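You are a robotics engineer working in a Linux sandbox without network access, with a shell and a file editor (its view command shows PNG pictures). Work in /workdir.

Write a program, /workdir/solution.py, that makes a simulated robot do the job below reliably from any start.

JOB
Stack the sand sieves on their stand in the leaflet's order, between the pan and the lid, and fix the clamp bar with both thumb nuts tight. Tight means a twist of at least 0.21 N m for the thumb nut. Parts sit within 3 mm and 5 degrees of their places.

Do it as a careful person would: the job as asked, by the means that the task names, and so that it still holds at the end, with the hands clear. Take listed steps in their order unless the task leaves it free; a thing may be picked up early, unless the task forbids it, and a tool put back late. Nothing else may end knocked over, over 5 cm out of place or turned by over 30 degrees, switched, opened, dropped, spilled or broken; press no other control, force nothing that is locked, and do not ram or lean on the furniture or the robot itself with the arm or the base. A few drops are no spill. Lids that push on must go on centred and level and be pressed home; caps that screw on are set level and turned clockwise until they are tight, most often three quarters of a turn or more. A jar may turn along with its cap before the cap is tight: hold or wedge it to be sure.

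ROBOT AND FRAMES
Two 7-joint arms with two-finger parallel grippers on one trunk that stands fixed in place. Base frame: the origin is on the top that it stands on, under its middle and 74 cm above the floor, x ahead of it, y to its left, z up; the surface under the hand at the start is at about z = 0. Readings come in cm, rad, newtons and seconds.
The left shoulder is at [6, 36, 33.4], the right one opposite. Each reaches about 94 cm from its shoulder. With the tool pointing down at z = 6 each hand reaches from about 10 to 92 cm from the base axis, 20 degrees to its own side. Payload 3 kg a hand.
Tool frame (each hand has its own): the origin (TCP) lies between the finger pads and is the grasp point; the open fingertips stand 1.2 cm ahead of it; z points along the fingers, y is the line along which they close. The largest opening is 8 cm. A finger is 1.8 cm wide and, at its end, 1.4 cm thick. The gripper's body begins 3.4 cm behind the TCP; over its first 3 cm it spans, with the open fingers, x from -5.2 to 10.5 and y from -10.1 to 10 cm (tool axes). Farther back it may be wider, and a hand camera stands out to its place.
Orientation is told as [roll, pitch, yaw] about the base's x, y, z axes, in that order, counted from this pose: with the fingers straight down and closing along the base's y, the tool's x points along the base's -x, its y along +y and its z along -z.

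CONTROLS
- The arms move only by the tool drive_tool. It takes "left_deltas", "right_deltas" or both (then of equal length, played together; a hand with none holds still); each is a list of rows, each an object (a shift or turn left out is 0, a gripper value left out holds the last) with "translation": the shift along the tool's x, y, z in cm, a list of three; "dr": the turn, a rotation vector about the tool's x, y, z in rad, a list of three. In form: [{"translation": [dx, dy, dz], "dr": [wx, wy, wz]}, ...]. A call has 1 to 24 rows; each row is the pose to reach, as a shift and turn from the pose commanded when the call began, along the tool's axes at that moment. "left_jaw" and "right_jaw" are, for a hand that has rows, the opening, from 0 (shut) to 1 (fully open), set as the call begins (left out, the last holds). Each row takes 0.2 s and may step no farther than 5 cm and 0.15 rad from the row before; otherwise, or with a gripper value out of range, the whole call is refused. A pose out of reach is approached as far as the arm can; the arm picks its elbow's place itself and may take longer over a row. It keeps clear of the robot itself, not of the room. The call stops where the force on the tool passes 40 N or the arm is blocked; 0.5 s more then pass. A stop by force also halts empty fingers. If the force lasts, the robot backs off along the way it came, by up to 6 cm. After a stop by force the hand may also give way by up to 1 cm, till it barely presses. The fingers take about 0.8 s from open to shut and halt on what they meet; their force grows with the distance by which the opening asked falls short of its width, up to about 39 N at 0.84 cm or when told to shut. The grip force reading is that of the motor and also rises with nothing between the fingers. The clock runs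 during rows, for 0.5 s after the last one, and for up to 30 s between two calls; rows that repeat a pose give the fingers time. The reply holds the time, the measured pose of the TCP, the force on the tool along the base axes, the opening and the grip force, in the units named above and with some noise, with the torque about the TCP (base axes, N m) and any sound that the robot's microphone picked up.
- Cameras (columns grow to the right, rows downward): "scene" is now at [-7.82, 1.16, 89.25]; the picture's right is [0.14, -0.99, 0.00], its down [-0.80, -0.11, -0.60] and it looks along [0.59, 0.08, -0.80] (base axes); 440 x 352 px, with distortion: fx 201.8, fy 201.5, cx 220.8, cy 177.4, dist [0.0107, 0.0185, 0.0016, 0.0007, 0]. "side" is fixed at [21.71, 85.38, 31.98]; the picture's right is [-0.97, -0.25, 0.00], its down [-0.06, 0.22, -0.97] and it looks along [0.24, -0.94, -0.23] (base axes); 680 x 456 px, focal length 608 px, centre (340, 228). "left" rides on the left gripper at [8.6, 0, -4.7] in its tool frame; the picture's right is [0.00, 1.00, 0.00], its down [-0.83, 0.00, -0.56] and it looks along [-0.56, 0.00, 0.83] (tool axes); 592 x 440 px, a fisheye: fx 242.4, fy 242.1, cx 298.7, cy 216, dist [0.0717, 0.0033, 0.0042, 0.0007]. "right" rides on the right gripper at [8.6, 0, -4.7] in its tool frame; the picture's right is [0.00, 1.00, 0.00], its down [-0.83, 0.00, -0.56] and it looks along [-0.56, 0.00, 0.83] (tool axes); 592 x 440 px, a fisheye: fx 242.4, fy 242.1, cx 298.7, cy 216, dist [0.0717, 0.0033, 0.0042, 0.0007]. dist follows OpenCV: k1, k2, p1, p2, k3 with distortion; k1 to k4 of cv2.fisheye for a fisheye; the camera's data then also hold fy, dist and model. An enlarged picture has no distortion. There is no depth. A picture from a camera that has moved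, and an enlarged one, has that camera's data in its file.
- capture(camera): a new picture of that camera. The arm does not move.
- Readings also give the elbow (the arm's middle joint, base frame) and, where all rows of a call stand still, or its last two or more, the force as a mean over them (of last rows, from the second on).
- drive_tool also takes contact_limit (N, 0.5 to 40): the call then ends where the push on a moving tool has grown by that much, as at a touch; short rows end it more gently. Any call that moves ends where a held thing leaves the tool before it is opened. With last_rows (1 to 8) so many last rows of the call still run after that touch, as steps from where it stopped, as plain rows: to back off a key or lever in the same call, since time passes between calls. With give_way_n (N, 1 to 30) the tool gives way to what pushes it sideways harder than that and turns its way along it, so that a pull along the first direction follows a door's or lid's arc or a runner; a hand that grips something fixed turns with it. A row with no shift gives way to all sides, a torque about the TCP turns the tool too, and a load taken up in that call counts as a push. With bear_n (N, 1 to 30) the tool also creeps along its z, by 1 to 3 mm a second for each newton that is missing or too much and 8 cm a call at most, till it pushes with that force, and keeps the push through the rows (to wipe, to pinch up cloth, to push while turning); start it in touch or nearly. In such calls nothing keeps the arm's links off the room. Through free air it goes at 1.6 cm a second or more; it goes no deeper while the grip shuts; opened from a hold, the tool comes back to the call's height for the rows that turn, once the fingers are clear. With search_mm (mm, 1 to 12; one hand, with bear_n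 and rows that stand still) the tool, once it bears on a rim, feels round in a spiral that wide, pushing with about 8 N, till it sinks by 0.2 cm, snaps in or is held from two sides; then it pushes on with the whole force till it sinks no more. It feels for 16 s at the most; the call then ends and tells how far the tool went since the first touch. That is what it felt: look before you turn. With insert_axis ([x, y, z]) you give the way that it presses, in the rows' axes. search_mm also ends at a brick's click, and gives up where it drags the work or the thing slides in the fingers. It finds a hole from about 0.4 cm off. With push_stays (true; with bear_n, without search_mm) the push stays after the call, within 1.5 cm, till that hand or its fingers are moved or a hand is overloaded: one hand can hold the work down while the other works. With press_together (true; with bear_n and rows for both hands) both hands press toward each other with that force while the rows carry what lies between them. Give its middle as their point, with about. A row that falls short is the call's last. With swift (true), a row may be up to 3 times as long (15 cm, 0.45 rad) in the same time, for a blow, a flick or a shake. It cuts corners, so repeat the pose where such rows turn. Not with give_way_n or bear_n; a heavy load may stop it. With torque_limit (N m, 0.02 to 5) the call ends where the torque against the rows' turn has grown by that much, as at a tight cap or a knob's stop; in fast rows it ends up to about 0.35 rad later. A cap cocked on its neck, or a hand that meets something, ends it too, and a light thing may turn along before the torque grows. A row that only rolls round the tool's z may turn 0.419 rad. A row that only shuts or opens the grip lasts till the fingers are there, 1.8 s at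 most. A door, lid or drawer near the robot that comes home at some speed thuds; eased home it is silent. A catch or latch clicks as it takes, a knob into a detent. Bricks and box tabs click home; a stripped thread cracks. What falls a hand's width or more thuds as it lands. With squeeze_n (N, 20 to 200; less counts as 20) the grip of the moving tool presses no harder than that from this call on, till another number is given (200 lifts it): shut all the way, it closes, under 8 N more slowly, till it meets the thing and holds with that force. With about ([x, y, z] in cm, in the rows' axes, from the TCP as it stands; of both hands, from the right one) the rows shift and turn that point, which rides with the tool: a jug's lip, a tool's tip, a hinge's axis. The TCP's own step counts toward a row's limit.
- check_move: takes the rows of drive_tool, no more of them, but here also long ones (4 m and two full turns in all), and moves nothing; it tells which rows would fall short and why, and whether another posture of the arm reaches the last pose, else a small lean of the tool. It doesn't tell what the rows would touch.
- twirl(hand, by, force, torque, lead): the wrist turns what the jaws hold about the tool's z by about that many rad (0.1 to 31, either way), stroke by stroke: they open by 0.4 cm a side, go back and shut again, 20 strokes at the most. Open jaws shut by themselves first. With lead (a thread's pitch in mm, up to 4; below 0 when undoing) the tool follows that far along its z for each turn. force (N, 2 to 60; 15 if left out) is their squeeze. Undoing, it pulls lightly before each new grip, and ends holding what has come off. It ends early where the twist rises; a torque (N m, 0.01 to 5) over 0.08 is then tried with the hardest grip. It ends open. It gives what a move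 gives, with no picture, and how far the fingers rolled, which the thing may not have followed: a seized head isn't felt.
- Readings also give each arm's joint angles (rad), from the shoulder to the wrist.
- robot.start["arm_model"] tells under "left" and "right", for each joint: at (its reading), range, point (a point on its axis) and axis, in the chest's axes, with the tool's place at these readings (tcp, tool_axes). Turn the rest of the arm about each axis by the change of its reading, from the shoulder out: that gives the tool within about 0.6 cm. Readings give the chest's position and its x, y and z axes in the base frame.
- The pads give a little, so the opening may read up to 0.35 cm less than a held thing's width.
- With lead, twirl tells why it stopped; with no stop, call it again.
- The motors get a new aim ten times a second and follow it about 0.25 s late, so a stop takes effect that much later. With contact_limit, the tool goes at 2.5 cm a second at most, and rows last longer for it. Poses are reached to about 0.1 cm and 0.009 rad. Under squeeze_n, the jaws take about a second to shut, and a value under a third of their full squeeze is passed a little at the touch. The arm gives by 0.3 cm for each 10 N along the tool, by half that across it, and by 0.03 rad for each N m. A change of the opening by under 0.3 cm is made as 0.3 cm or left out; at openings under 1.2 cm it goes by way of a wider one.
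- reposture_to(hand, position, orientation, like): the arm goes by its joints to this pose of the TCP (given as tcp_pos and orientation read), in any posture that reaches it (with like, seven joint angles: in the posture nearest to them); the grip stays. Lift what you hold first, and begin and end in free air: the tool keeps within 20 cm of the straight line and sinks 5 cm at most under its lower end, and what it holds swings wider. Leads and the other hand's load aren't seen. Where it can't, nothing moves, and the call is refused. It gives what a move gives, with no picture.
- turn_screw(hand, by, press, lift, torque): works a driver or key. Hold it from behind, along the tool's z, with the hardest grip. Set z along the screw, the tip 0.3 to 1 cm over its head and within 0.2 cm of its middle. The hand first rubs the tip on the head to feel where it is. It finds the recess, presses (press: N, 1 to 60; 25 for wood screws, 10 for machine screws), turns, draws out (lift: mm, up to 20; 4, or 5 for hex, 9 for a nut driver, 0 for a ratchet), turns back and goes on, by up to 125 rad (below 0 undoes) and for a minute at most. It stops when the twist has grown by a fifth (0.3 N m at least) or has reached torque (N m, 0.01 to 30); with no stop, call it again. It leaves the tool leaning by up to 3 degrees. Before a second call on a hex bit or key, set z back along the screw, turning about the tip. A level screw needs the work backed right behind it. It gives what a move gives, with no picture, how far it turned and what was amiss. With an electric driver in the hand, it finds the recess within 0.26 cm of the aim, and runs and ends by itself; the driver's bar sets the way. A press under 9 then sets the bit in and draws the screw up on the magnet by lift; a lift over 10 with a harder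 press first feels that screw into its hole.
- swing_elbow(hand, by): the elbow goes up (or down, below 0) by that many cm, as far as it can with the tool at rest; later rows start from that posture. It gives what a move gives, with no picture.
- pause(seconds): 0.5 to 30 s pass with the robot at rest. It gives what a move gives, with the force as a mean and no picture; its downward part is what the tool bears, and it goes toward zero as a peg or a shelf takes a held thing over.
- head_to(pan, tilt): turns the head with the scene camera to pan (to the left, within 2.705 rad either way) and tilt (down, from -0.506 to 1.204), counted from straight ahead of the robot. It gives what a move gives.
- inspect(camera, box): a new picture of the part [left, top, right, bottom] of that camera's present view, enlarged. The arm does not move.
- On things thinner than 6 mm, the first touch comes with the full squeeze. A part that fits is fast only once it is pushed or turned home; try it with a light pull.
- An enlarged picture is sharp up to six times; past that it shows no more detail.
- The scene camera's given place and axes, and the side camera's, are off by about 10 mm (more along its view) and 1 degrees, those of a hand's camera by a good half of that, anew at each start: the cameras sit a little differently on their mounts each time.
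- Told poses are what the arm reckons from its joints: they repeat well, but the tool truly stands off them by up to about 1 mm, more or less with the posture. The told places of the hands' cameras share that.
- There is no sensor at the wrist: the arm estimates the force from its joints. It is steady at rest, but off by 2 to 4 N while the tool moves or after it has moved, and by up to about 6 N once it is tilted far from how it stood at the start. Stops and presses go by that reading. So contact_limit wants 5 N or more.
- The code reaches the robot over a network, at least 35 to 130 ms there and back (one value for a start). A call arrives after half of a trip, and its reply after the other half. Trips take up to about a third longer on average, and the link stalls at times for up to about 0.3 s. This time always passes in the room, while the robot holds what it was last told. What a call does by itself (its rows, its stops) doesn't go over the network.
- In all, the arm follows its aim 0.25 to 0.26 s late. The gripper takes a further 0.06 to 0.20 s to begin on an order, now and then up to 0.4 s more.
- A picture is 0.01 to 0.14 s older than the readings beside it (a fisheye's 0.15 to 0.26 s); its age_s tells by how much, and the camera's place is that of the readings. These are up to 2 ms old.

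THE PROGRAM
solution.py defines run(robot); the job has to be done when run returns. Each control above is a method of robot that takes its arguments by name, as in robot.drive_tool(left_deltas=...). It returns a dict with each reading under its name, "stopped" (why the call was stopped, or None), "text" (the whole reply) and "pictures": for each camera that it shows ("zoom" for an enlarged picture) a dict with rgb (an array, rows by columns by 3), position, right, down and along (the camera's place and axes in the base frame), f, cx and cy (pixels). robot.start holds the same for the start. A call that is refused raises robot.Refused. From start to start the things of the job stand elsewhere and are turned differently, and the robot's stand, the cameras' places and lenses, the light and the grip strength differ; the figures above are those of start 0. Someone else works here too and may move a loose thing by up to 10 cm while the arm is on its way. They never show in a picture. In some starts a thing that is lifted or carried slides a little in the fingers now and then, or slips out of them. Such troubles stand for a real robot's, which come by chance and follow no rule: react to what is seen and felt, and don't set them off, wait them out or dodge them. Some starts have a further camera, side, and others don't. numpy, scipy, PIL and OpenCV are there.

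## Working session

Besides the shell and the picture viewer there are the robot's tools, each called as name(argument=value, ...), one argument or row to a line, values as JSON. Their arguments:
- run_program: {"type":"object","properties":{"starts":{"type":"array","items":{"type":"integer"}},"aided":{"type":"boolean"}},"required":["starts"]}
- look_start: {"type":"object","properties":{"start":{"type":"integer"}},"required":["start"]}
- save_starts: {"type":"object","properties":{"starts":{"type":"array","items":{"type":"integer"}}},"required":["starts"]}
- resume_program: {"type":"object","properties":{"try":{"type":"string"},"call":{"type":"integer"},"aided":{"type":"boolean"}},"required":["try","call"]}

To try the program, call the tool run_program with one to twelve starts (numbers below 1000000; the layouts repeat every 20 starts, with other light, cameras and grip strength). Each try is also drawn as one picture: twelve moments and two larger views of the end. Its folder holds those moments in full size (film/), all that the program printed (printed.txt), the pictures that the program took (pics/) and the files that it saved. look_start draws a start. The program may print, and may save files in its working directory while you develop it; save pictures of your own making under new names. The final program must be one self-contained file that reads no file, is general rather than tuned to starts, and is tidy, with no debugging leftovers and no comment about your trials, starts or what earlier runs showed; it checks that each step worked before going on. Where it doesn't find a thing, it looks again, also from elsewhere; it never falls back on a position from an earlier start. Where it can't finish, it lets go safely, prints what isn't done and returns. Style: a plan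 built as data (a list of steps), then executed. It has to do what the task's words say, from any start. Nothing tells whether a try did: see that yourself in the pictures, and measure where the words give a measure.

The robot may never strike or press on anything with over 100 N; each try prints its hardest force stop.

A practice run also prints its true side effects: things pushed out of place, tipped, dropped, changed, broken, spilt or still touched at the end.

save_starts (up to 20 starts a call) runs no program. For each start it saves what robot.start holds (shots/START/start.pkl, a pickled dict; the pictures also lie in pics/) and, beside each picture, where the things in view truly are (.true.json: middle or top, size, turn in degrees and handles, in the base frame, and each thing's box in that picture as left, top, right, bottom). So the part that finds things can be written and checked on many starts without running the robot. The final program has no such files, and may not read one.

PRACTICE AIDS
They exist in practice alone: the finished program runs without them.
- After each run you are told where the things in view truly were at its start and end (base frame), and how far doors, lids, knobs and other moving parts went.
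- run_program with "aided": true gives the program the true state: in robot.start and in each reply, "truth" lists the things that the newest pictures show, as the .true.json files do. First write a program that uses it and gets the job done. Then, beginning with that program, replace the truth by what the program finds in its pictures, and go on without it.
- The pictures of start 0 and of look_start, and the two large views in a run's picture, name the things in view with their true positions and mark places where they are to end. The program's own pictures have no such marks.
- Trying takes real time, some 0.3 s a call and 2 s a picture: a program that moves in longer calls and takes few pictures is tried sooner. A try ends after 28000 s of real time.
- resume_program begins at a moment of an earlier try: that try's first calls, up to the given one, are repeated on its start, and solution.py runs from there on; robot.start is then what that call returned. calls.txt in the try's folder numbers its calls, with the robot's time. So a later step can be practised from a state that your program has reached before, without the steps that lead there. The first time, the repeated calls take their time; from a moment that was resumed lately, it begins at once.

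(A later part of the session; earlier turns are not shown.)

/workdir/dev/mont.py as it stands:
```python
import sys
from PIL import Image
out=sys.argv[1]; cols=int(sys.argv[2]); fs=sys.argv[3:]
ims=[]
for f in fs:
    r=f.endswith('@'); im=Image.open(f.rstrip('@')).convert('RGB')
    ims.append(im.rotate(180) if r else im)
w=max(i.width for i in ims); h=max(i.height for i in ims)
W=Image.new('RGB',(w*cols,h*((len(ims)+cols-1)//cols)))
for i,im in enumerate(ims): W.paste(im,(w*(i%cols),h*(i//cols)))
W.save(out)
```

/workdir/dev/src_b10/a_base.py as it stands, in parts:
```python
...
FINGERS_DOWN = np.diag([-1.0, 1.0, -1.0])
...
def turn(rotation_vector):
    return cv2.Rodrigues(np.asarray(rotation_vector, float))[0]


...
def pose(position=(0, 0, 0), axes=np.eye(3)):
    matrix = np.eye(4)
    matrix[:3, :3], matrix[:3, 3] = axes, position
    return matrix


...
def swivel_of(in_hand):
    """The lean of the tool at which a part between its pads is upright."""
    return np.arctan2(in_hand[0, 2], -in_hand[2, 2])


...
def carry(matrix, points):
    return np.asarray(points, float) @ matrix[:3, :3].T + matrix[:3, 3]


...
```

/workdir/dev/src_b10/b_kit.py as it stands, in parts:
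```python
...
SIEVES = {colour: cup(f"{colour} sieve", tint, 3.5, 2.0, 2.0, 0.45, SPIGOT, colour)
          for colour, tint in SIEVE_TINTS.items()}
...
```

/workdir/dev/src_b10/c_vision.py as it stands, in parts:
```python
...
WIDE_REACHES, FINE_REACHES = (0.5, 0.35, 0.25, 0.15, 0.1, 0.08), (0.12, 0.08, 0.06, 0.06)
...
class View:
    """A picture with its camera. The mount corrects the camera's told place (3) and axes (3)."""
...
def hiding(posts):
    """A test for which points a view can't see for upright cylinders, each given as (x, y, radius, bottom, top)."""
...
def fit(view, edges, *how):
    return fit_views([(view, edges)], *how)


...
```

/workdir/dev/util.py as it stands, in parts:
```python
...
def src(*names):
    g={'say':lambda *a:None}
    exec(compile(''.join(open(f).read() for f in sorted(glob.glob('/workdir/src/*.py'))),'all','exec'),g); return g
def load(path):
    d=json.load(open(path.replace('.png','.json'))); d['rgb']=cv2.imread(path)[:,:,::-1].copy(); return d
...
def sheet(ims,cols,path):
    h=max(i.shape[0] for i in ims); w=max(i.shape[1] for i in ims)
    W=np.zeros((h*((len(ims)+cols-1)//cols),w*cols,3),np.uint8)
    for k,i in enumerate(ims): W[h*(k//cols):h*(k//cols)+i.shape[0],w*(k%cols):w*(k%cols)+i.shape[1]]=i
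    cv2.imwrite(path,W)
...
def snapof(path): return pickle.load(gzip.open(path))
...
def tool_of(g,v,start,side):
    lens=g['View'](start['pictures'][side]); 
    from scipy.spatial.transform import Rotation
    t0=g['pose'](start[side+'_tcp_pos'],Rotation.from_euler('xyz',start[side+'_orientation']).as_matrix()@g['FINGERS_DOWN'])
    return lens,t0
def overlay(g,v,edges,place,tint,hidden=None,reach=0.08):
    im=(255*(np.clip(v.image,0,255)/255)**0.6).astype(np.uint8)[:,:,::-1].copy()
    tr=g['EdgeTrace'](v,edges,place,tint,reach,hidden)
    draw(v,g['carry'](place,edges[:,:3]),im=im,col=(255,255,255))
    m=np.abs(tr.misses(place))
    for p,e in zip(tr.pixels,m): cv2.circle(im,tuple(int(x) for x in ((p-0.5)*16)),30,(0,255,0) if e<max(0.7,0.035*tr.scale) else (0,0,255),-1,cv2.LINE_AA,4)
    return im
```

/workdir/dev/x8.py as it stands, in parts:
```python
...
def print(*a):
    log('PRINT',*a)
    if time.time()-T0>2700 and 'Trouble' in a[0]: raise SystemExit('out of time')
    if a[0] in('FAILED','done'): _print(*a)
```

```bash
cd /workdir; for s in 52 56 61 62 63 64; do echo "== $s"; grep -E 'DRIFT' runs/043_start$s/log.txt | cut -d' ' -f3- | cut -c1-200; done
```

```text
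== 52
5 stand [33.7  1.8] believed [-0.03 -0.02] pan[0, -1]
6 stand [33.7  1.8] believed [0.02 0.02] pan[0, -1] blu[0, -1]
7 stand [33.7  1.8] believed [0.01 0.01] pan[1, -1] blu[0, 0] gre[1, 0]
8 stand [33.7  1.8] believed [-0.01 -0.03] pan[1, -1] blu[0, 0] gre[1, 0] yel[1, 0]
9 stand [33.7  1.8] believed [-0.   -0.01] pan[1, -1] blu[1, 0] gre[1, 0] yel[1, 0] pur[1, -1]
10 stand [33.7  1.8] believed [ 0.01 -0.01] pan[1, -1] blu[1, 0] gre[1, 0] yel[1, 0] pur[1, 0] red[1, 0]
11 stand [33.7  1.8] believed [-0.04 -0.04] pan[1, -1] blu[1, 0] gre[1, 0] yel[1, 0] pur[1, 0] red[0, -1] lid[0, -1]
12 stand [33.7  1.8] believed [-0.01  0.01] pan[1, -1] blu[1, 0] gre[1, 0] yel[1, 0] pur[1, 0] red[0, -1] lid[0, -1] cla[1, -1]
started stand [33.7  1.8] believed [-0.02 -0.02] pan[1, -1] blu[1, -1] gre[1, 0] yel[1, 0] pur[1, 0] red[1, -1] lid[0, -1] cla[1, -1]
13 stand [33.7  1.8] believed [-0.02 -0.02] pan[1, -1] blu[1, -1] gre[1, 0] yel[1, -1] pur[1, 0] red[1, -1] lid[0, -1] cla[1, -1]
14 stand [33.7  1.8] believed [-0.02 -0.07] pan[1, -1] blu[1, -1] gre[1, 0] yel[1, -1] pur[1, 0] red[1, -1] lid[0, -1] cla[1, -1]
started stand [33.7  1.8] believed [-0.01 -0.01] pan[1, -1] blu[1, -1] gre[1, 0] yel[1, -1] pur[1, 0] red[0, -1] lid[0, -1] cla[1, -1]
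15 stand [33.7  1.8] believed [-0.01 -0.01] pan[0, -1] blu[0, 0] gre[1, 0] yel[0, 0] pur[1, 0] red[0, -1] lid[0, -1] cla[0, -1]
16 stand [33.7  1.8] believed [-0.01 -0.01] pan[0, -1] blu[0, -1] gre[1, -1] yel[0, -1] pur[0, -1] red[0, -1] lid[0, -1] cla[0, -1]
17 stand [33.7  1.8] believed [-0.01 -0.01] pan[0, -1] blu[0, -1] gre[1, -1] yel[0, -1] pur[0, -1] red[0, -1] lid[0, -1] cla[0, -1]
== 56
5 stand [35.5 -6.5] believed [ 0.08 -0.02] pan[1, 0]
6 stand [35.5 -6.5] believed [ 0.05 -0.04] pan[1, 0] blu[0, 0]
7 stand [35.5 -6.5] believed [ 0.05 -0.02] pan[1, 0] blu[1, 0] gre[2, 0]
8 stand [35.5 -6.5] believed [ 0.05 -0.06] pan[1, 0] blu[1, 0] gre[2, 0] yel[2, 0]
9 stand [35.5 -6.5] believed [ 0.06 -0.02] pan[1, 0] blu[1, 0] gre[1, 0] yel[1, 0] pur[0, 0]
10 stand [35.5 -6.5] believed [ 0.05 -0.05] pan[1, 0] blu[1, 0] gre[1, 0] yel[1, 0] pur[1, 0] red[1, 1]
11 stand [35.5 -6.5] believed [ 0.08 -0.02] pan[1, 0] blu[1, 0] gre[1, 0] yel[1, 0] pur[1, 0] red[1, 0] lid[0, 0]
12 stand [35.5 -6.5] believed [0.08 0.  ] pan[1, 0] blu[1, 0] gre[1, 0] yel[1, 0] pur[1, 0] red[1, 0] lid[0, 0] cla[1, 0]
started stand [35.5 -6.5] believed [0.07 0.01] pan[1, 0] blu[1, 0] gre[1, 0] yel[1, 0] pur[1, 0] red[1, 0] lid[0, 0] cla[1, 0]
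13 stand [35.5 -6.5] believed [0.07 0.01] pan[1, 0] blu[1, 0] gre[1, 0] yel[1, 0] pur[0, 0] red[1, 0] lid[0, -1] cla[0, 0]
14 stand [35.5 -6.5] believed [ 0.01 -0.04] pan[1, 0] blu[1, 0] gre[1, 0] yel[1, 0] pur[0, 0] red[1, 0] lid[0, -1] cla[0, 0]
started stand [35.5 -6.5] believed [ 0.06 -0.02] pan[1, 0] blu[1, 0] gre[1, 0] yel[1, 0] pur[0, 0] red[1, 0] lid[0, -1] cla[0, 0]
15 stand [35.5 -6.5] believed [ 0.06 -0.02] pan[0, 0] blu[1, 0] gre[1, 0] yel[0, 0] pur[0, 0] red[0, 0] lid[0, 0] cla[0, 0]
16 stand [35.5 -6.5] believed [ 0.06 -0.02] pan[1, 0] blu[1, 0] gre[1, 0] yel[1, 0] pur[0, 0] red[1, 0] lid[0, 0] cla[0, 0]
17 stand [35.5 -6.5] believed [ 0.06 -0.02] pan[1, 0] blu[1, 0] gre[1, 0] yel[1, 0] pur[0, 0] red[1, 0] lid[0, 0] cla[0, 0]
== 61
5 stand [24.2 -8.8] believed [-0.03 -0.09] pan[-1, 0]
6 stand [24.2 -8.8] believed [ 0.06 -0.03] pan[-1, 0] blu[0, 0]
7 stand [24.2 -8.8] believed [ 0.06 -0.04] pan[0, 0] blu[0, 0] gre[0, 0]
8 stand [24.2 -8.8] believed [ 0.05 -0.02] pan[0, 0] blu[0, 0] gre[0, 0] yel[0, 0]
9 stand [24.2 -8.8] believed [ 0.06 -0.02] pan[0, 0] blu[0, 0] gre[0, 0] yel[0, 0] pur[0, 0]
10 stand [24.2 -8.8] believed [-0.01 -0.11] pan[0, 0] blu[0, 0] gre[0, 0] yel[0, 0] pur[0, 0] red[0, -1]
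11 stand [24.2 -8.8] believed [-0.04 -0.13] pan[0, 0] blu[0, 0] gre[0, 0] yel[0, 0] pur[0, 0] red[0, 0] lid[0, 0]
12 stand [24.2 -8.8] believed [-0.04 -0.09] pan[0, 0] blu[0, 0] gre[0, 0] yel[0, 0] pur[0, 0] red[0, 0] lid[0, 0] cla[0, 0]
started stand [24.2 -8.8] believed [-0.01 -0.06] pan[0, -1] blu[0, 0] gre[0, 0] yel[0, 0] pur[0, 0] red[0, -1] lid[0, 0] cla[0, 0]
13 stand [24.1 -8.8] believed [ 0.09 -0.06] pan[0, -1] blu[0, 0] gre[0, 0] yel[0, 0] pur[0, -1] red[0, -1] lid[0, 0] cla[0, 0]
14 stand [24.1 -8.8] believed [-0.01 -0.05] pan[0, -1] blu[0, 0] gre[0, 0] yel[0, 0] pur[0, -1] red[0, -1] lid[0, 0] cla[0, 0]
started stand [24.1 -8.8] believed [ 0.06 -0.09] pan[0, -1] blu[0, 0] gre[0, 0] yel[0, 0] pur[0, 0] red[0, -1] lid[0, 0] cla[0, 0]
15 stand [24.1 -8.8] believed [ 0.06 -0.09] pan[-1, 0] blu[0, 0] gre[0, 1] yel[0, 0] pur[0, 0] red[0, 0] lid[0, 0] cla[-1, 0]
16 stand [24.  -8.8] believed [ 0.16 -0.09] pan[0, 0] blu[1, 0] gre[1, 0] yel[1, 0] pur[1, 0] red[1, 0] lid[1, 0] cla[0, 0]
17 stand [24.  -8.8] believed [ 0.16 -0.09] pan[0, 0] blu[1, 0] gre[1, 0] yel[1, 0] pur[1, 0] red[1, 0] lid[1, 0] cla[0, 0]
== 62
5 stand [37.5  0.6] believed [-0.05  0.05] pan[0, 0]
6 stand [37.5  0.6] believed [-0.02  0.05] pan[0, 0] blu[0, 0]
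7 stand [37.5  0.6] believed [-0.07 -0.01] pan[0, 0] blu[0, 0] gre[0, 0]
8 stand [37.5  0.6] believed [-0.06  0.02] pan[0, 0] blu[0, 0] gre[0, 0] yel[-1, 0]
9 stand [37.5  0.6] believed [-0.06 -0.  ] pan[0, 0] blu[0, 0] gre[0, 0] yel[0, 0] pur[0, 0]
10 stand [37.5  0.6] believed [-0.06  0.02] pan[0, 0] blu[0, 0] gre[0, 0] yel[0, 0] pur[-1, 0] red[-1, 1]
11 stand [37.5  0.6] believed [-0.04  0.05] pan[0, 0] blu[0, 0] gre[0, 0] yel[0, 0] pur[-1, 0] red[-1, 0] lid[-1, 0]
12 stand [37.5  0.6] believed [-0.05  0.09] pan[0, 0] blu[0, 0] gre[0, 0] yel[0, 0] pur[-1, 0] red[-1, 0] lid[-1, 0] cla[0, 1]
started stand [37.5  0.6] believed [-0.06  0.05] pan[1, 0] blu[0, 0] gre[0, 0] yel[0, 0] pur[-1, 0] red[-1, 0] lid[-1, 0] cla[0, 1]
13 stand [37.5  0.6] believed [-0.06  0.05] pan[0, 0] blu[0, 0] gre[0, 0] yel[0, 0] pur[-1, 0] red[-1, 0] lid[-1, 0] cla[0, 1]
14 stand [37.5  0.6] believed [-0.08  0.04] pan[0, 0] blu[0, 0] gre[0, 0] yel[0, 0] pur[-1, 0] red[-1, 0] lid[-1, 0] cla[0, 1]
started stand [37.5  0.6] believed [-0.07  0.05] pan[0, 0] blu[0, 0] gre[0, 0] yel[0, 0] pur[-1, 0] red[-1, 0] lid[-1, 0] cla[0, 1]
15 stand [37.4  0.6] believed [0.03 0.05] pan[1, 0] blu[1, 0] gre[0, 0] yel[0, 0] pur[0, 0] red[0, 0] lid[0, 0] cla[0, 1]
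16 stand [37.4  0.6] believed [0.03 0.05] pan[1, 0] blu[0, 0] gre[0, -1] yel[0, 0] pur[-1, 0] red[-1, 0] lid[-1, 0] cla[0, 0]
17 stand [37.4  0.6] believed [0.03 0.05] pan[1, 0] blu[0, 0] gre[0, -1] yel[0, 0] pur[-1, 0] red[-1, 0] lid[-1, 0] cla[0, 0]
== 63
5 stand [34.   2.2] believed [-0.04  0.12] pan[0, 0]
6 stand [34.   2.2] believed [-0.01  0.04] pan[0, 0] blu[0, 0]
7 stand [34.   2.2] believed [-0.    0.05] pan[0, 0] blu[0, 0] gre[0, 0]
8 stand [34.   2.2] believed [0.01 0.06] pan[0, 0] blu[0, 0] gre[0, 0] yel[0, 0]
9 stand [34.   2.2] believed [-0.02  0.04] pan[1, 0] blu[0, 0] gre[0, 0] yel[0, 0] pur[0, 0]
10 stand [34.   2.2] believed [-0.02  0.05] pan[1, 0] blu[0, 0] gre[0, 0] yel[0, 0] pur[0, 0] red[0, 0]
11 stand [34.   2.2] believed [-0.05  0.12] pan[1, 0] blu[0, 0] gre[0, 0] yel[0, 0] pur[0, 0] red[0, 0] lid[0, -1]
12 stand [34.   2.2] believed [-0.04  0.12] pan[1, 0] blu[0, 0] gre[0, 0] yel[0, 0] pur[0, 0] red[0, 0] lid[0, -1] cla[1, 1]
started stand [34.   2.2] believed [-0.06  0.11] pan[1, 0] blu[0, 0] gre[0, 0] yel[0, 0] pur[0, 0] red[0, 0] lid[0, -1] cla[1, 1]
13 stand [34.   2.2] believed [-0.06  0.11] pan[0, 0] blu[0, 0] gre[0, 0] yel[0, 0] pur[0, 0] red[0, -1] lid[0, -1] cla[0, 0]
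14 stand [34.   2.2] believed [-0.12  0.09] pan[0, 0] blu[0, 0] gre[0, 0] yel[0, 0] pur[0, 0] red[0, -1] lid[0, -1] cla[0, 0]
started stand [34.   2.2] believed [0.04 0.03] pan[0, 0] blu[0, 0] gre[0, 0] yel[0, 0] pur[-1, 0] red[-1, 0] lid[0, -1] cla[0, 0]
15 stand [33.9  2.2] believed [0.14 0.03] pan[1, 0] blu[1, 0] gre[1, 0] yel[1, 0] pur[0, 0] red[0, 0] lid[0, -1] cla[1, 0]
16 stand [33.9  2.2] believed [0.14 0.03] pan[1, 0] blu[1, 0] gre[1, 0] yel[1, 0] pur[0, 0] red[0, 0] lid[0, -1] cla[1, 0]
17 stand [33.9  2.2] believed [0.14 0.03] pan[1, 0] blu[1, 0] gre[1, 0] yel[1, 0] pur[0, 0] red[0, 0] lid[0, -1] cla[1, 0]
== 64
5 stand [35.6 -6.8] believed [-0.01 -0.02] pan[0, 0]
6 stand [35.6 -6.8] believed [-0.09 -0.03] pan[0, 0] blu[-1, 0]
7 stand [35.6 -6.8] believed [-0.1  -0.05] pan[0, 0] blu[0, 0] gre[0, -1]
8 stand [35.6 -6.8] believed [-0.1  -0.02] pan[0, 0] blu[0, 0] gre[0, -1] yel[0, 0]
9 stand [35.6 -6.8] believed [-0.12 -0.03] pan[0, 0] blu[0, 0] gre[0, -1] yel[0, 0] pur[0, 0]
10 stand [35.6 -6.8] believed [-0.09 -0.01] pan[0, 0] blu[0, -1] gre[0, -1] yel[0, 0] pur[0, 0] red[0, 0]
11 stand [35.6 -6.8] believed [-0.04 -0.08] pan[0, 0] blu[0, -1] gre[0, -1] yel[0, 0] pur[0, 0] red[0, -1] lid[0, -1]
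12 stand [35.6 -6.8] believed [-0.02 -0.02] pan[0, 0] blu[0, -1] gre[0, -1] yel[0, 0] pur[0, 0] red[0, -1] lid[0, -1] cla[0, -1]
started stand [35.6 -6.8] believed [-0.03 -0.03] pan[0, 0] blu[0, -1] gre[0, -1] yel[0, 0] pur[0, 0] red[0, -1] lid[0, -2] cla[0, -1]
13 stand [35.6 -6.9] believed [-0.03  0.07] pan[0, 0] blu[0, 0] gre[0, 0] yel[1, 0] pur[0, 0] red[0, 0] lid[1, -1] cla[0, -1]
14 stand [35.6 -6.9] believed [-0.04 -0.02] pan[0, 0] blu[0, 0] gre[0, 0] yel[1, 0] pur[0, 0] red[0, 0] lid[1, -1] cla[0, -1]
started stand [35.6 -6.9] believed [0.   0.04] pan[0, 0] blu[0, 0] gre[0, 0] yel[1, 0] pur[0, 0] red[0, 0] lid[1, -1] cla[1, -1]
15 stand [35.6 -6.9] believed [0.   0.04] pan[0, 0] blu[0, 0] gre[0, 0] yel[0, 0] pur[0, 0] red[0, 0] lid[0, -1] cla[0, 0]
16 stand [35.6 -6.9] believed [0.   0.04] pan[0, 0] blu[0, 0] gre[0, 0] yel[0, 0] pur[0, 0] red[0, 0] lid[0, -1] cla[0, -1]
17 stand [35.6 -6.9] believed [0.   0.04] pan[0, 0] blu[0, 0] gre[0, 0] yel[0, 0] pur[0, 0] red[0, 0] lid[0, -1] cla[0, -1]
```

```bash
cd /workdir; for s in 52 56 62; do echo "== $s"; grep -E 'SIGHT|MISFIT|MEAS' runs/043_start$s/log.txt | cut -d' ' -f2- | paste -sd' ' | sed 's/SIGHT/\nSIGHT/g' | cut -c1-200; done; grep -n -B12 -A3 'not seen in the fingers' runs/043_start62/log.txt | cut -c1-200 | head -60
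```

```text
== 52

SIGHT [0. 0. 0.] MISFIT [ 0.03 -0.02  0.08] MEAS pan [-0.06 -0.13  0.22] tilt 0.2 
SIGHT [ 0.01 -0.03  0.  ] MISFIT [ 0.04 -0.08  0.1 ] MEAS blue sieve [ 0.   -0.07  0.1 ] tilt 0.1 
SIGHT [ 0.01 -0.04  0.  ] MISFIT [0.07 0.   0.09] MEAS green sieve [0.05 0.03 0.13] tilt 0.1 
SIGHT [0.06 0.03 0.  ] MISFIT [ 0.08 -0.01  0.06] MEAS yellow sieve [ 0.06 -0.01  0.1 ] tilt 0.1 
SIGHT [0.02 0.   0.  ] MISFIT [ 0.05 -0.04  0.14] MEAS purple sieve [ 0.07 -0.08  0.13] tilt 0.3 
SIGHT [ 0.05 -0.01  0.  ] MISFIT [0.07 0.01 0.09] MEAS red sieve [0.06 0.02 0.1 ] tilt 0.2 
SIGHT [0.04 0.05 0.  ] MISFIT [ 0.07  0.03 -0.05] MEAS lid [-0.09 -0.17  0.13] tilt 0.7 MISFIT [0.03 0.04 0.03] MEAS clamp bar [ 0.04 -0.09  0.13] tilt 1.0
== 56

SIGHT [0. 0. 0.] MISFIT [0.05 0.05 0.09] MEAS pan [0.05 0.04 0.14] tilt 0.3 
SIGHT [-0.03  0.08  0.  ] MISFIT [-0.01 -0.03  0.09] MEAS blue sieve [-0.02 -0.01  0.11] tilt 0.1 
SIGHT [0. 0. 0.] MISFIT [ 0.13 -0.    0.08] MEAS green sieve [ 0.12 -0.01  0.09] tilt 0.1 
SIGHT [0.06 0.03 0.  ] MISFIT [ 0.08 -0.01  0.09] MEAS yellow sieve [0.09 0.02 0.12] tilt 0.1 
SIGHT [ 0.01 -0.01  0.  ] MISFIT [ 0.01 -0.02  0.1 ] MEAS purple sieve [-0.09 -0.    0.09] tilt 0.0 
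SIGHT [0. 0. 0.] MISFIT [ 0.05 -0.06  0.08] MEAS red sieve [0.02 0.09 0.08] tilt 0.1 
SIGHT [0.02 0.05 0.  ] MISFIT [ 0.08  0.08 -0.08] MEAS lid [ 0.01 -0.   -0.01] tilt 1.0 MISFIT [0.03 0.06 0.05] MEAS clamp bar [0.02 0.04 0.1 ] tilt 2.5
== 62

SIGHT [0. 0. 0.] MISFIT [ 0.02 -0.    0.1 ] MEAS pan [-0.01  0.    0.13] tilt 0.3 
SIGHT [0. 0. 0.] MISFIT [0.1  0.02 0.08] MEAS blue sieve [0.02 0.02 0.09] tilt 0.1 
SIGHT [0.03 0.04 0.  ] MISFIT [0.06 0.01 0.08] MEAS green sieve [ 0.11 -0.01  0.11] tilt 0.2 
SIGHT [ 0.05 -0.02  0.  ] MISFIT [ 0.03 -0.11  0.08] MEAS yellow sieve [-0.02 -0.03  0.17] tilt 0.1 
SIGHT [0. 0. 0.] MISFIT [ 0.03 -0.02  0.1 ] MEAS purple sieve [ 0.04 -0.02  0.13] tilt 0.3 
SIGHT [0. 0. 0.] MISFIT [-0.06 -0.05  0.11] MEAS red sieve [-0.09  0.02  0.14] tilt 0.1 
SIGHT [-0.07  0.05  0.  ] MISFIT [-0.05  0.07 -0.06] MEAS lid [ 0.02 -0.04 -0.01] tilt 1.2 MISFIT [ 0.05 -0.01  0.09] MEAS clamp bar [0.05 0.04 0.17] tilt 1.0
268-551 237 drive_tool {'left_deltas': ([0.0, 0.0, 7.3], [0.0, 0.0, 0.0], 3), 'contact_limit': 10} -> t311.3 p[40.17, 36.78, 3.2] o[0.002, 0.004, -2.18] q[ 0.2   0.26 -0.1   2.84  0.48  0.05 -2.55] F[
269-552 238 pause {'seconds': 0.5} ->  []
270-554 239 inspect {'camera': 'left', 'box': [199, 262, 392, 379]} ->  
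271-555 240 drive_tool {'left_deltas': ([-0.04, -0.03, 0.1], [0.0, 0.0, 0.0], 1), 'contact_limit': 10} -> t313.4 p[40.03, 36.79, 3.1] o[0.002, 0.003, -2.178] q[ 0.19  0.26 -0.09  2.84  0.48  0.04 -2.5
272-558 241 drive_tool {'left_deltas': ([0, 0, 0], [0], 5), 'left_jaw': 0.0} -> t315.4 p[40.04, 36.78, 3.1] o[0.002, 0.003, -2.178] q[ 0.19  0.26 -0.09  2.84  0.48  0.04 -2.56] F[-0.2, -1.4, 0.0] T[0.
273-561 242 drive_tool {'left_deltas': ([0.04, 0.03, -7.4], [0.0, 0.0, 0.0], 3)} -> t316.6 p[40.03, 36.75, 10.53] o[0.002, 0.003, -2.176] q[ 0.47 -0.08 -0.53  2.91 -0.14  0.3  -2.1 ] F[-0.9, -0.1, -2.
274-567 243 reposture_to {'hand': 'left', 'position': [41.87, 22.91, 17.37], 'orientation': [-0.18, -0.03, -2.29], 'like': [0.64, -0.13, -0.28, 2.65, -0.1, 0.8, -1.86]} -> t319.8 p[41.86, 22.89, 17.42
275-569 244 reposture_to {'hand': 'left', 'position': [39.13, 12.72, 25.74], 'orientation': [0.03, 0.06, -2.36], 'like': [1.05, -0.38, -0.43, 2.65, -0.29, 0.82, -1.52]} -> t321.3 p[39.14, 12.65, 25.76
276-572 245 reposture_to {'hand': 'left', 'position': [37.43, 0.59, 24.0], 'orientation': [0.0, 0.0, -1.91], 'like': [1.21, -0.1, -0.37, 2.44, -0.05, 0.8, -1.03]} -> t322.7 p[37.44, 0.58, 23.96] o[0.0
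277-573 246 pause {'seconds': 0.5} ->  []
278-575 247 inspect {'camera': 'left', 'box': [230, 78, 360, 203]} ->  
279-576 248 inspect {'camera': 'left', 'box': [199, 261, 394, 379]} ->  
280:578 PRINT Trouble in 'stack the leaflet's sieve no. 3': the yellow sieve is not seen in the fingers
281-582 249 pause {'seconds': 1.0} ->  []
282-584 250 pause {'seconds': 1.0} ->  []
283-589 251 reposture_to {'hand': 'left', 'position': [34.52, 0.17, 30.0], 'orientation': [-0.0, 0.0, 0.16], 'like': [0.97, -0.23, -0.07, 2.41, -0.02, 0.96, 1.07]} -> t332.0 p[34.55, 0.17, 29.95] o[-0
284-591 252 pause {'seconds': 0.5} ->  []
285-593 253 capture {'camera': 'left'} ->  
286-596 254 inspect {'camera': 'left', 'box': [233, 89, 360, 209]} ->  
287-605 255 reposture_to {'hand': 'left', 'position': [37.06, -4.36, 31.08], 'orientation': [0.42, -0.08, -0.82], 'like': [0.14, -0.12, 0.89, 2.24, -0.4, 1.02, 0.43]} -> t338.5 p[37.08, -4.34, 31.1] o
288-608 256 reposture_to {'hand': 'left', 'position': [42.7, -4.42, 30.23], 'orientation': [-0.08, -0.05, -1.1], 'like': [-0.62, 0.12, 1.46, 2.14, -0.03, 0.97, -0.25]} -> t340.6 p[42.68, -4.47, 30.22]
289-611 257 reposture_to {'hand': 'left', 'position': [37.42, 0.64, 24.0], 'orientation': [0.0, 0.0, -1.91], 'like': [-1.06, 0.28, 1.91, 2.43, -0.35, 0.84, -0.81]} -> t342.2 p[37.42, 0.65, 24.01] o[-0
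290-613 258 pause {'seconds': 0.5} ->  []
291-614 259 inspect {'camera': 'left', 'box': [231, 79, 361, 204]} ->  
292-616 260 inspect {'camera': 'left', 'box': [199, 261, 394, 380]} ->  
293:617 PRINT Trouble in 'stack the leaflet's sieve no. 3': the yellow sieve is not seen in the fingers
294-621 261 pause {'seconds': 1.0} ->  []
295-623 262 pause {'seconds': 1.0} ->  []
296-630 263 reposture_to {'hand': 'left', 'position': [40.72, -2.94, 30.65], 'orientation': [-0.16, 0.03, -1.46], 'like': [-0.67, 0.38, 1.58, 2.09, -0.27, 1.18, -0.41]} -> t351.3 p[40.69, -2.95, 30.66
297-634 264 reposture_to {'hand': 'left', 'position': [38.26, -3.5, 31.55], 'orientation': [-0.02, 0.06, -0.64], 'like': [-0.24, -0.15, 1.09, 2.18, 0.18, 1.09, 0.11]} -> t353.8 p[38.3, -3.5, 31.59] o[
298-638 265 reposture_to {'hand': 'left', 'position': [34.49, 0.17, 30.0], 'orientation': [-0.0, 0.0, 0.16], 'like': [0.22, -0.29, 0.65, 2.41, 0.21, 0.98, 0.89]} -> t355.6 p[34.53, 0.16, 30.02] o[0.00
299-639 266 pause {'seconds': 0.5} ->  []
300-641 267 capture {'camera': 'left'} ->  
301-643 268 inspect {'camera': 'left', 'box': [232, 89, 359, 209]} ->  
302-650 269 reposture_to {'hand': 'left', 'position': [37.4, 0.6, 24.0], 'orientation': [0.0, 0.0, -1.91], 'like': [2.11, -0.29, -1.26, 2.42, -0.38, 0.85, -0.79]} -> t361.5 p[37.43, 0.56, 23.98] o[-0.
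303-651 270 pause {'seconds': 0.5} ->  []
304-652 271 inspect {'camera': 'left', 'box': [231, 79, 361, 204]} ->  
305-654 272 inspect {'camera': 'left', 'box': [199, 261, 394, 380]} ->  
306:655 PRINT Trouble in 'stack the leaflet's sieve no. 3': the yellow sieve is not seen in the fingers
307-658 273 pause {'seconds': 1.0} ->  []
308-660 274 pause {'seconds': 1.0} ->  []
309-665 275 reposture_to {'hand': 'left', 'position': [34.52, 0.18, 30.0], 'orientation': [-0.0, 0.0, 0.16], 'like': [0.88, -0.23, 0.02, 2.41, 0.01, 0.96, 1.05]} -> t370.5 p[34.49, 0.2, 29.97] o[0.0, 
```

```bash
cd /workdir; cat dev/pick.py dev/pick2.py; sed -n 306,335p runs/043_start62/log.txt | cut -c1-220
```

```text
"""pick.py run regex [nth[,nth]] ... : the picture taken last before matching log lines"""
import sys,re,glob,os,subprocess
out=[]; A=sys.argv[1:]
for run,rx,nth in zip(A[::3],A[1::3],A[2::3]):
    run='/workdir/runs/'+run; L=open(run+'/log.txt').read().split('\n')
    pics=sorted((p for p in glob.glob(run+'/pics/*.png') if not os.path.basename(p).startswith('000_')),key=lambda p:int(os.path.basename(p).split('_')[0]))
    k=-1; hits=[]
    for l in L:
        if re.match(r'\d+ \d+ (inspect|capture) ',l) and 'REFUSED' not in l: k+=1
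        if re.search(rx,l): hits.append(pics[k])
    for n in nth.split(','): out.append(hits[int(n)]); print(out[-1])
subprocess.run(['python3','/workdir/dev/mont.py','/workdir/view/m.png','3',*out])
"""pick2.py run call count ... : the last pictures taken before that call"""
import sys,glob,os,subprocess
out=[]; A=sys.argv[1:]
for run,call,cnt in zip(A[::3],A[1::3],A[2::3]):
    run='/workdir/runs/'+run; L=[l.split() for l in open(run+'/calls.txt')]
    pics=sorted((p for p in glob.glob(run+'/pics/*.png') if not os.path.basename(p).startswith('000_')),key=lambda p:int(os.path.basename(p).split('_')[0]))
    k=sum(l[-1] in('inspect','capture') for l in L if int(l[0])<int(call))
    out+=pics[k-int(cnt):k]; print(run,len(pics),sum(l[-1] in('inspect','capture') for l in L),[os.path.basename(p) for p in pics[k-int(cnt):k]])
subprocess.run(['python3','/workdir/dev/mont.py','/workdir/view/m.png','4',*out])
655 PRINT Trouble in 'stack the leaflet's sieve no. 3': the yellow sieve is not seen in the fingers
658 273 pause {'seconds': 1.0} ->  []
660 274 pause {'seconds': 1.0} ->  []
665 275 reposture_to {'hand': 'left', 'position': [34.52, 0.18, 30.0], 'orientation': [-0.0, 0.0, 0.16], 'like': [0.88, -0.23, 0.02, 2.41, 0.01, 0.96, 1.05]} -> t370.5 p[34.49, 0.2, 29.97] o[0.0, 0.0, 0.16] q[ 0.86 -0.23
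667 276 pause {'seconds': 0.5} ->  []
669 277 capture {'camera': 'left'} ->  
671 278 inspect {'camera': 'left', 'box': [232, 89, 359, 209]} ->  
680 279 reposture_to {'hand': 'left', 'position': [36.76, 0.94, 28.9], 'orientation': [-0.03, 0.29, -1.33], 'like': [0.15, -0.04, 0.73, 2.18, -0.07, 1.27, -0.42]} -> t377.3 p[36.74, 0.9, 28.9] o[-0.033, 0.295, -1.323] q[
684 280 reposture_to {'hand': 'left', 'position': [38.89, -7.81, 32.55], 'orientation': [-0.02, -0.11, -2.78], 'like': [-0.52, 0.31, 1.51, 2.03, -0.23, 1.14, -1.69]} -> t380.3 p[38.98, -7.83, 32.57] o[-0.019, -0.11, -2.7
689 281 reposture_to {'hand': 'left', 'position': [37.41, 0.65, 24.0], 'orientation': [0.0, 0.0, 1.23], 'like': [-0.78, 0.83, 1.72, 2.37, -0.93, 1.16, -3.55]} -> t383.6 p[37.42, 0.6, 24.02] o[0.0, -0.003, 1.238] q[-0.77 
690 282 pause {'seconds': 0.5} ->  []
692 283 inspect {'camera': 'left', 'box': [231, 79, 361, 204]} ->  
693 284 inspect {'camera': 'left', 'box': [199, 261, 394, 379]} ->  
696 285 drive_tool {'left_deltas': ([-0.11, -0.04, 0.0], [-0.003, 0.028, 0.0], 1)} -> t386.7 p[37.54, 0.7, 23.98] o[0.005, 0.03, 1.229] q[-0.79  0.86  1.72  2.37 -0.94  1.15 -3.56] F[-0.4, -0.7, -0.6] T[-0.03, -0.1, 0.11
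702 286 drive_tool {'left_deltas': ([-0.23, 0.01, 8.82], [0.002, -0.005, 0.0], 3), 'contact_limit': 10} -> t390.8 p[37.43, 0.68, 15.18] o[-0.002, 0.026, 1.229] q[-0.65  0.86  1.46  2.41 -1.1   0.98 -3.48] F[0.3, -0.8, -0
704 287 pause {'seconds': 0.5} ->  []
706 288 inspect {'camera': 'left', 'box': [201, 163, 392, 360]} ->  
707 SIGHT [ 0.05 -0.02  0.  ]
710 289 drive_tool {'left_deltas': ([0.09, -0.07, 2.04], [-0.002, -0.024, -0.0], 1), 'contact_limit': 10} -> t394.4 p[37.49, 0.56, 13.17] o[0.0, 0.0, 1.229] q[-0.59  0.86  1.39  2.39 -1.14  0.97 -3.45] F[0.1, -0.3, -0.2]
712 290 drive_tool {'left_deltas': ([0.02, 0.01, 0.41], [-0.001, 0.0, 0.0], 1), 'contact_limit': 10} -> t395.2 p[37.48, 0.56, 12.7] o[0.0, 0.0, 1.229] q[-0.58  0.87  1.38  2.39 -1.15  0.96 -3.45] F[-0.4, -0.3, -1.8] T[-0
713 291 drive_tool {'left_deltas': ([0.02, 0.0, 0.24], [-0.001, 0.0, 0.0], 1), 'contact_limit': 10} -> t396.0 p[37.47, 0.57, 12.5] o[0.0, 0.0, 1.229] q[-0.58  0.87  1.37  2.39 -1.15  0.96 -3.45] F[-0.3, 0.0, -1.8] T[0.0,
714 292 drive_tool {'left_deltas': ([0.02, -0.01, 0.24], [-0.001, 0.0, 0.0], 1), 'contact_limit': 10} -> t396.8 p[37.46, 0.49, 12.24] o[0.009, 0.004, 1.229] q[-0.57  0.87  1.36  2.39 -1.15  0.96 -3.45] F[0.6, -0.9, -1.1]
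718 293 drive_tool {'left_deltas': ([-0.0, -0.01, 1.23], [0.0, 0.0, 0.0], 7), 'contact_limit': 7} -> t398.8 p[37.46, 0.45, 11.49] o[0.007, 0.004, 1.229] q[-0.55  0.88  1.34  2.38 -1.17  0.94 -3.44] F[0.4, -0.7, 0.4] T[-0
718 MISFIT [ 0.03 -0.11  0.08]
720 294 drive_tool {'left_deltas': ([0, 0, 0], [0], 4), 'left_jaw': 0.84} -> t400.3 p[37.46, 0.54, 11.52] o[0.007, 0.004, 1.229] q[-0.56  0.88  1.34  2.39 -1.17  0.94 -3.44] F[0.7, -0.4, 0.7] T[-0.16, 0.19, -0.09] w6.69 
723 295 drive_tool {'left_deltas': ([0.02, 0.03, -5.0], [0.0, 0.0, 0.0], 2), 'contact_limit': 10} -> t402.9 p[37.44, 0.53, 16.52] o[0.007, 0.004, 1.229] q[-0.65  0.85  1.5   2.39 -1.06  1.02 -3.49] F[-0.8, -1.0, -2.1] T[
724 296 pause {'seconds': 0.5} ->  []
725 297 inspect {'camera': 'left', 'box': [228, 169, 360, 283]} ->  
725 MEAS yellow sieve [-0.02 -0.03  0.17] tilt 0.1
726 298 capture {'camera': 'scene'} ->  
```

```bash
cd /workdir; python3 dev/pick.py 043_start62 'not seen in the fingers' 0,1,2 043_start62 '^\d+ 285 drive' 0 043_start62 '^\d+ 240 drive' 0 043_start62 'met something' 0
```

```text
/workdir/runs/043_start62/pics/283_zoom.png
/workdir/runs/043_start62/pics/296_zoom.png
/workdir/runs/043_start62/pics/309_zoom.png
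/workdir/runs/043_start62/pics/322_zoom.png
/workdir/runs/043_start62/pics/273_zoom.png
/workdir/runs/043_start62/pics/158_zoom.png
```

View /workdir/view/m.png

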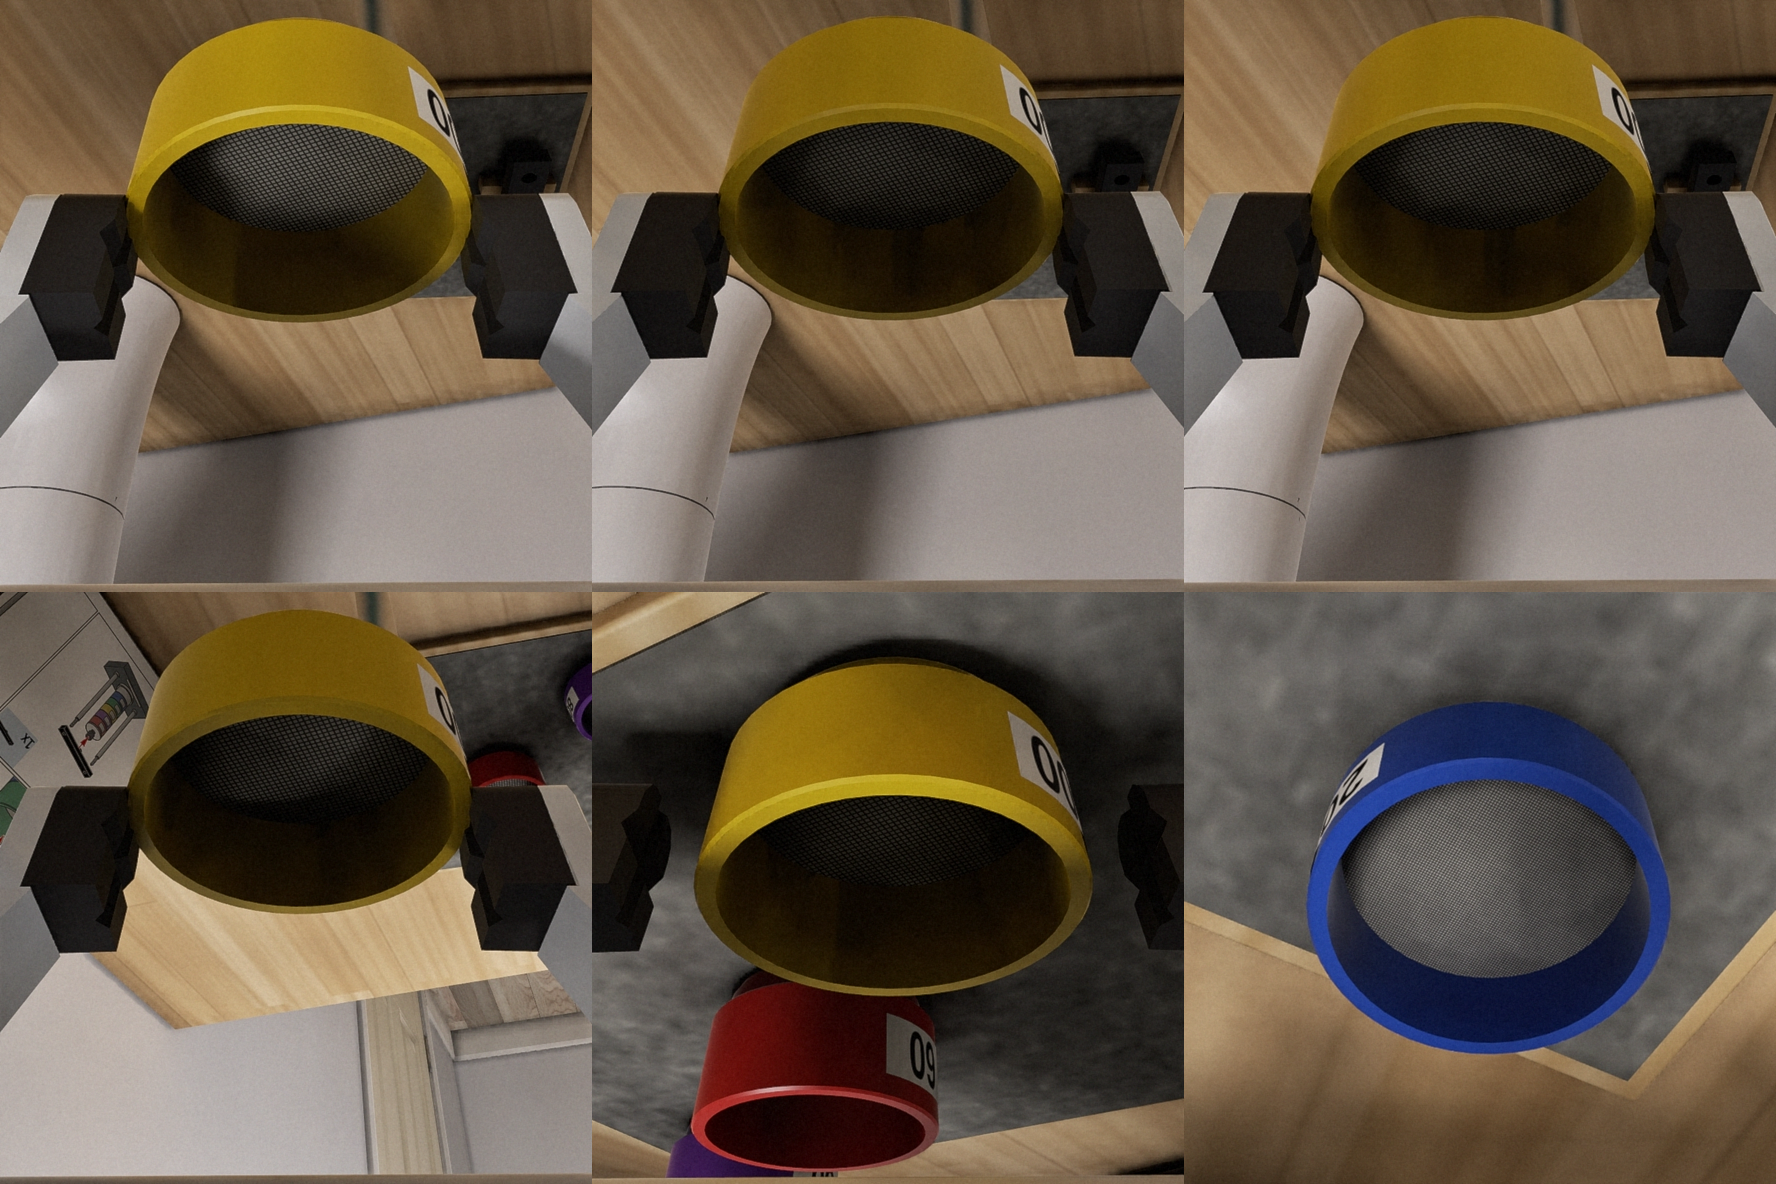

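```bash
cd /workdir; cat dev/util.py; grep -E '^[0-9]+ (241|242|245|257) ' runs/043_start62/log.txt | cut -c1-330; cat dev/t_held2.py | head -50
```

```text
import json,glob,time,pickle,sys
import numpy as np, cv2
np.set_printoptions(precision=2,suppress=True,linewidth=200)
def src(*names):
    g={'say':lambda *a:None}
    exec(compile(''.join(open(f).read() for f in sorted(glob.glob('/workdir/src/*.py'))),'all','exec'),g); return g
def load(path):
    d=json.load(open(path.replace('.png','.json'))); d['rgb']=cv2.imread(path)[:,:,::-1].copy(); return d
def draw(v,pts,scale=1,im=None,col=(0,0,255)):
    if im is None: im=cv2.resize(np.clip(v.image,0,255).astype(np.uint8),None,fx=scale,fy=scale,interpolation=cv2.INTER_CUBIC)[:,:,::-1].copy()
    for p in v.project(pts):
        if np.all(abs(p)<5000): cv2.circle(im,tuple(int(x) for x in ((p*scale-0.5)*16)),12,col,-1,cv2.LINE_AA,4)
    return im
def sheet(ims,cols,path):
    h=max(i.shape[0] for i in ims); w=max(i.shape[1] for i in ims)
    W=np.zeros((h*((len(ims)+cols-1)//cols),w*cols,3),np.uint8)
    for k,i in enumerate(ims): W[h*(k//cols):h*(k//cols)+i.shape[0],w*(k%cols):w*(k%cols)+i.shape[1]]=i
    cv2.imwrite(path,W)
import gzip
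def snapof(path): return pickle.load(gzip.open(path))
CAM_IN_TOOL=None
def tool_of(g,v,start,side):
    lens=g['View'](start['pictures'][side]); 
    from scipy.spatial.transform import Rotation
    t0=g['pose'](start[side+'_tcp_pos'],Rotation.from_euler('xyz',start[side+'_orientation']).as_matrix()@g['FINGERS_DOWN'])
    return lens,t0
def overlay(g,v,edges,place,tint,hidden=None,reach=0.08):
    im=(255*(np.clip(v.image,0,255)/255)**0.6).astype(np.uint8)[:,:,::-1].copy()
    tr=g['EdgeTrace'](v,edges,place,tint,reach,hidden)
    draw(v,g['carry'](place,edges[:,:3]),im=im,col=(255,255,255))
    m=np.abs(tr.misses(place))
    for p,e in zip(tr.pixels,m): cv2.circle(im,tuple(int(x) for x in ((p-0.5)*16)),30,(0,255,0) if e<max(0.7,0.035*tr.scale) else (0,0,255),-1,cv2.LINE_AA,4)
    return im
558 241 drive_tool {'left_deltas': ([0, 0, 0], [0], 5), 'left_jaw': 0.0} -> t315.4 p[40.04, 36.78, 3.1] o[0.002, 0.003, -2.178] q[ 0.19  0.26 -0.09  2.84  0.48  0.04 -2.56] F[-0.2, -1.4, 0.0] T[0.0, 0.11, 0.23] w5.41 g40.7 []
561 242 drive_tool {'left_deltas': ([0.04, 0.03, -7.4], [0.0, 0.0, 0.0], 3)} -> t316.6 p[40.03, 36.75, 10.53] o[0.002, 0.003, -2.176] q[ 0.47 -0.08 -0.53  2.91 -0.14  0.3  -2.1 ] F[-0.9, -0.1, -2.0] T[-0.08, 0.04, 0.0] w5.5 g0.3 []
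572 245 reposture_to {'hand': 'left', 'position': [37.43, 0.59, 24.0], 'orientation': [0.0, 0.0, -1.91], 'like': [1.21, -0.1, -0.37, 2.44, -0.05, 0.8, -1.03]} -> t322.7 p[37.44, 0.58, 23.96] o[0.002, -0.004, -1.912] q[ 1.11 -0.1  -0.27  2.44 -0.03  0.79 -1.04] F[0.1, 1.4, -0.5] T[-0.21, 0.08, 0.14] w5.34 g37.6 []
611 257 reposture_to {'hand': 'left', 'position': [37.42, 0.64, 24.0], 'orientation': [0.0, 0.0, -1.91], 'like': [-1.06, 0.28, 1.91, 2.43, -0.35, 0.84, -0.81]} -> t342.2 p[37.42, 0.65, 24.01] o[-0.001, 0.0, -1.908] q[-1.07  0.27  1.92  2.43 -0.34  0.84 -0.81] F[0.3, -1.3, -1.0] T[0.07, -0.04, 0.06] w5.34 g38.1 []
from t_all import *
last=[]
g['say']=lambda *a:last.append(a)
ims=[]
for i,o in enumerate(S):
    K=ORDER.get(o['step'])
    if not(o['held'] and K and not o['whole'] and abs(o['w']-K.grip_width+0.1)<0.45): continue
    if K not in(LID,BAR) and i not in(197,198): continue
    v=View(load(o['pic']),o['mount']); tool=o['tool']
    if not np.all(np.abs(v.project(tool[:3,3])/v.size-0.5)<0.4) or v.size[0]/v.focal[0]<0.5: continue
    ih=pose([0,0,-K.grip_depth],FINGERS_DOWN); t=time.time()
    p=find_held(v,K,tool,ih,o['fingers'])
    if p is None: print(i,K.name,last[-1],None); continue
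    q=np.linalg.inv(tool)@p
    print(i,o['pic'][14:],K.name,last[-1][-1],q[:3,3],'%.1f'%np.degrees(tilt_of(q)),'%.1fs'%(time.time()-t))
    im=overlay(g,v,K.fine_edges,p,K.tint,hiding_part(K,p,o['fingers']))
    if K is not BAR: ims.append(cv2.resize(im,None,fx=500/max(im.shape),fy=500/max(im.shape),interpolation=cv2.INTER_AREA))
sheet(ims,4,'/workdir/view/m.png')
```

```bash
cd /workdir; cat > dev/t_held3.py <<'E'
import sys; sys.path.insert(0,'dev')
from util import *
g=src(); globals().update(g)
d=snapof('runs/043_start62/snap_8.pkl.gz'); mount=d['arms'][0][0]; start=d['start']
ims=[]
for n in (283,296,309,322):
    v=View(load(f'runs/043_start62/pics/{n}_zoom.png'),mount)
    lens,t0=tool_of(g,v,start,'left')
    # tool from log
    p,o={283:([37.44,0.58,23.96],[0.002,-0.004,-1.912]),296:([37.42,0.65,24.01],[-0.001,0,-1.908]),309:([37.43,0.56,23.98],[0,0,-1.91]),322:([37.42,0.6,24.02],[0,-0.003,1.238])}[n]
    tool=pose(p,Rotation.from_euler('xyz',o).as_matrix()@FINGERS_DOWN)
    K=SIEVES['yellow']; ih=pose([0,0,-K.grip_depth],FINGERS_DOWN)
    tips=carry(tool,[[0,s*(5.34/2+0.9),1.2] for s in(-1,1)]); posts=[(x,y,1.2,z,z+5) for x,y,z in tips]
    spread=np.array([0.5,0.1,0.5,0.003,0.1,0]); res=[]
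    for x,z,pi in product((-0.6,-0.3,0,0.3,0.6),(0,0.3,0.6,0.9,1.2),(-0.15,0,0.15)):
        guess=tool@pose([x,0,z],turn([0,pi,0]))@ih
        pl,ag=fit(v,K.fine_edges,K.tint,guess,spread,(0.25,*FINE_REACHES),hiding(posts),tool[:3,:3]); q=np.linalg.inv(tool)@pl
        res.append((ag,(x,z,pi),q[:3,3],swivel_of(q),pl))
    res.sort(key=lambda r:-r[0])
    for r in res[:4]: print(n,'%.2f'%r[0],r[1],r[2],'%.3f'%r[3])
    ims.append(overlay(g,v,K.fine_edges,res[0][4],K.tint,hiding(posts)))
sheet(ims,2,'view/m.png')
E
OMP_NUM_THREADS=1 python3 dev/t_held3.py
```

```text
283 0.91 (0.3, 1.2, 0) [-0.07  0.01  0.9 ] -0.005
283 0.90 (0, 1.2, 0) [-0.07  0.01  0.9 ] -0.005
283 0.64 (0.3, 0.9, 0) [0.05 0.   0.73] 0.014
283 0.38 (0.6, 0.9, 0) [ 0.49 -0.04  0.48] -0.058
296 0.88 (0.3, 1.2, 0) [-0.08 -0.02  0.96] -0.003
296 0.35 (0, 1.2, 0) [ 0.09 -0.02  0.7 ] -0.015
296 0.34 (0.6, 1.2, 0) [ 0.58 -0.02  0.62] -0.007
296 0.31 (0, 1.2, -0.15) [0.21 0.   0.58] 0.068
309 0.88 (0.3, 1.2, 0) [-0.05 -0.03  0.96] -0.005
309 0.38 (0, 1.2, -0.15) [ 0.29 -0.02  0.48] 0.056
309 0.37 (0.6, 1.2, 0) [ 0.47 -0.04  0.76] 0.025
309 0.37 (0, 1.2, 0) [ 0.12 -0.03  0.69] -0.017
322 0.83 (0, 1.2, 0) [-0.1   0.03  0.96] -0.000
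322 0.83 (0.3, 1.2, 0) [-0.1   0.03  0.97] 0.000
322 0.41 (0.3, 0.9, 0) [0.09 0.03 0.7 ] 0.029
322 0.35 (0.3, 0.9, -0.15) [0.35 0.05 0.36] 0.089
```

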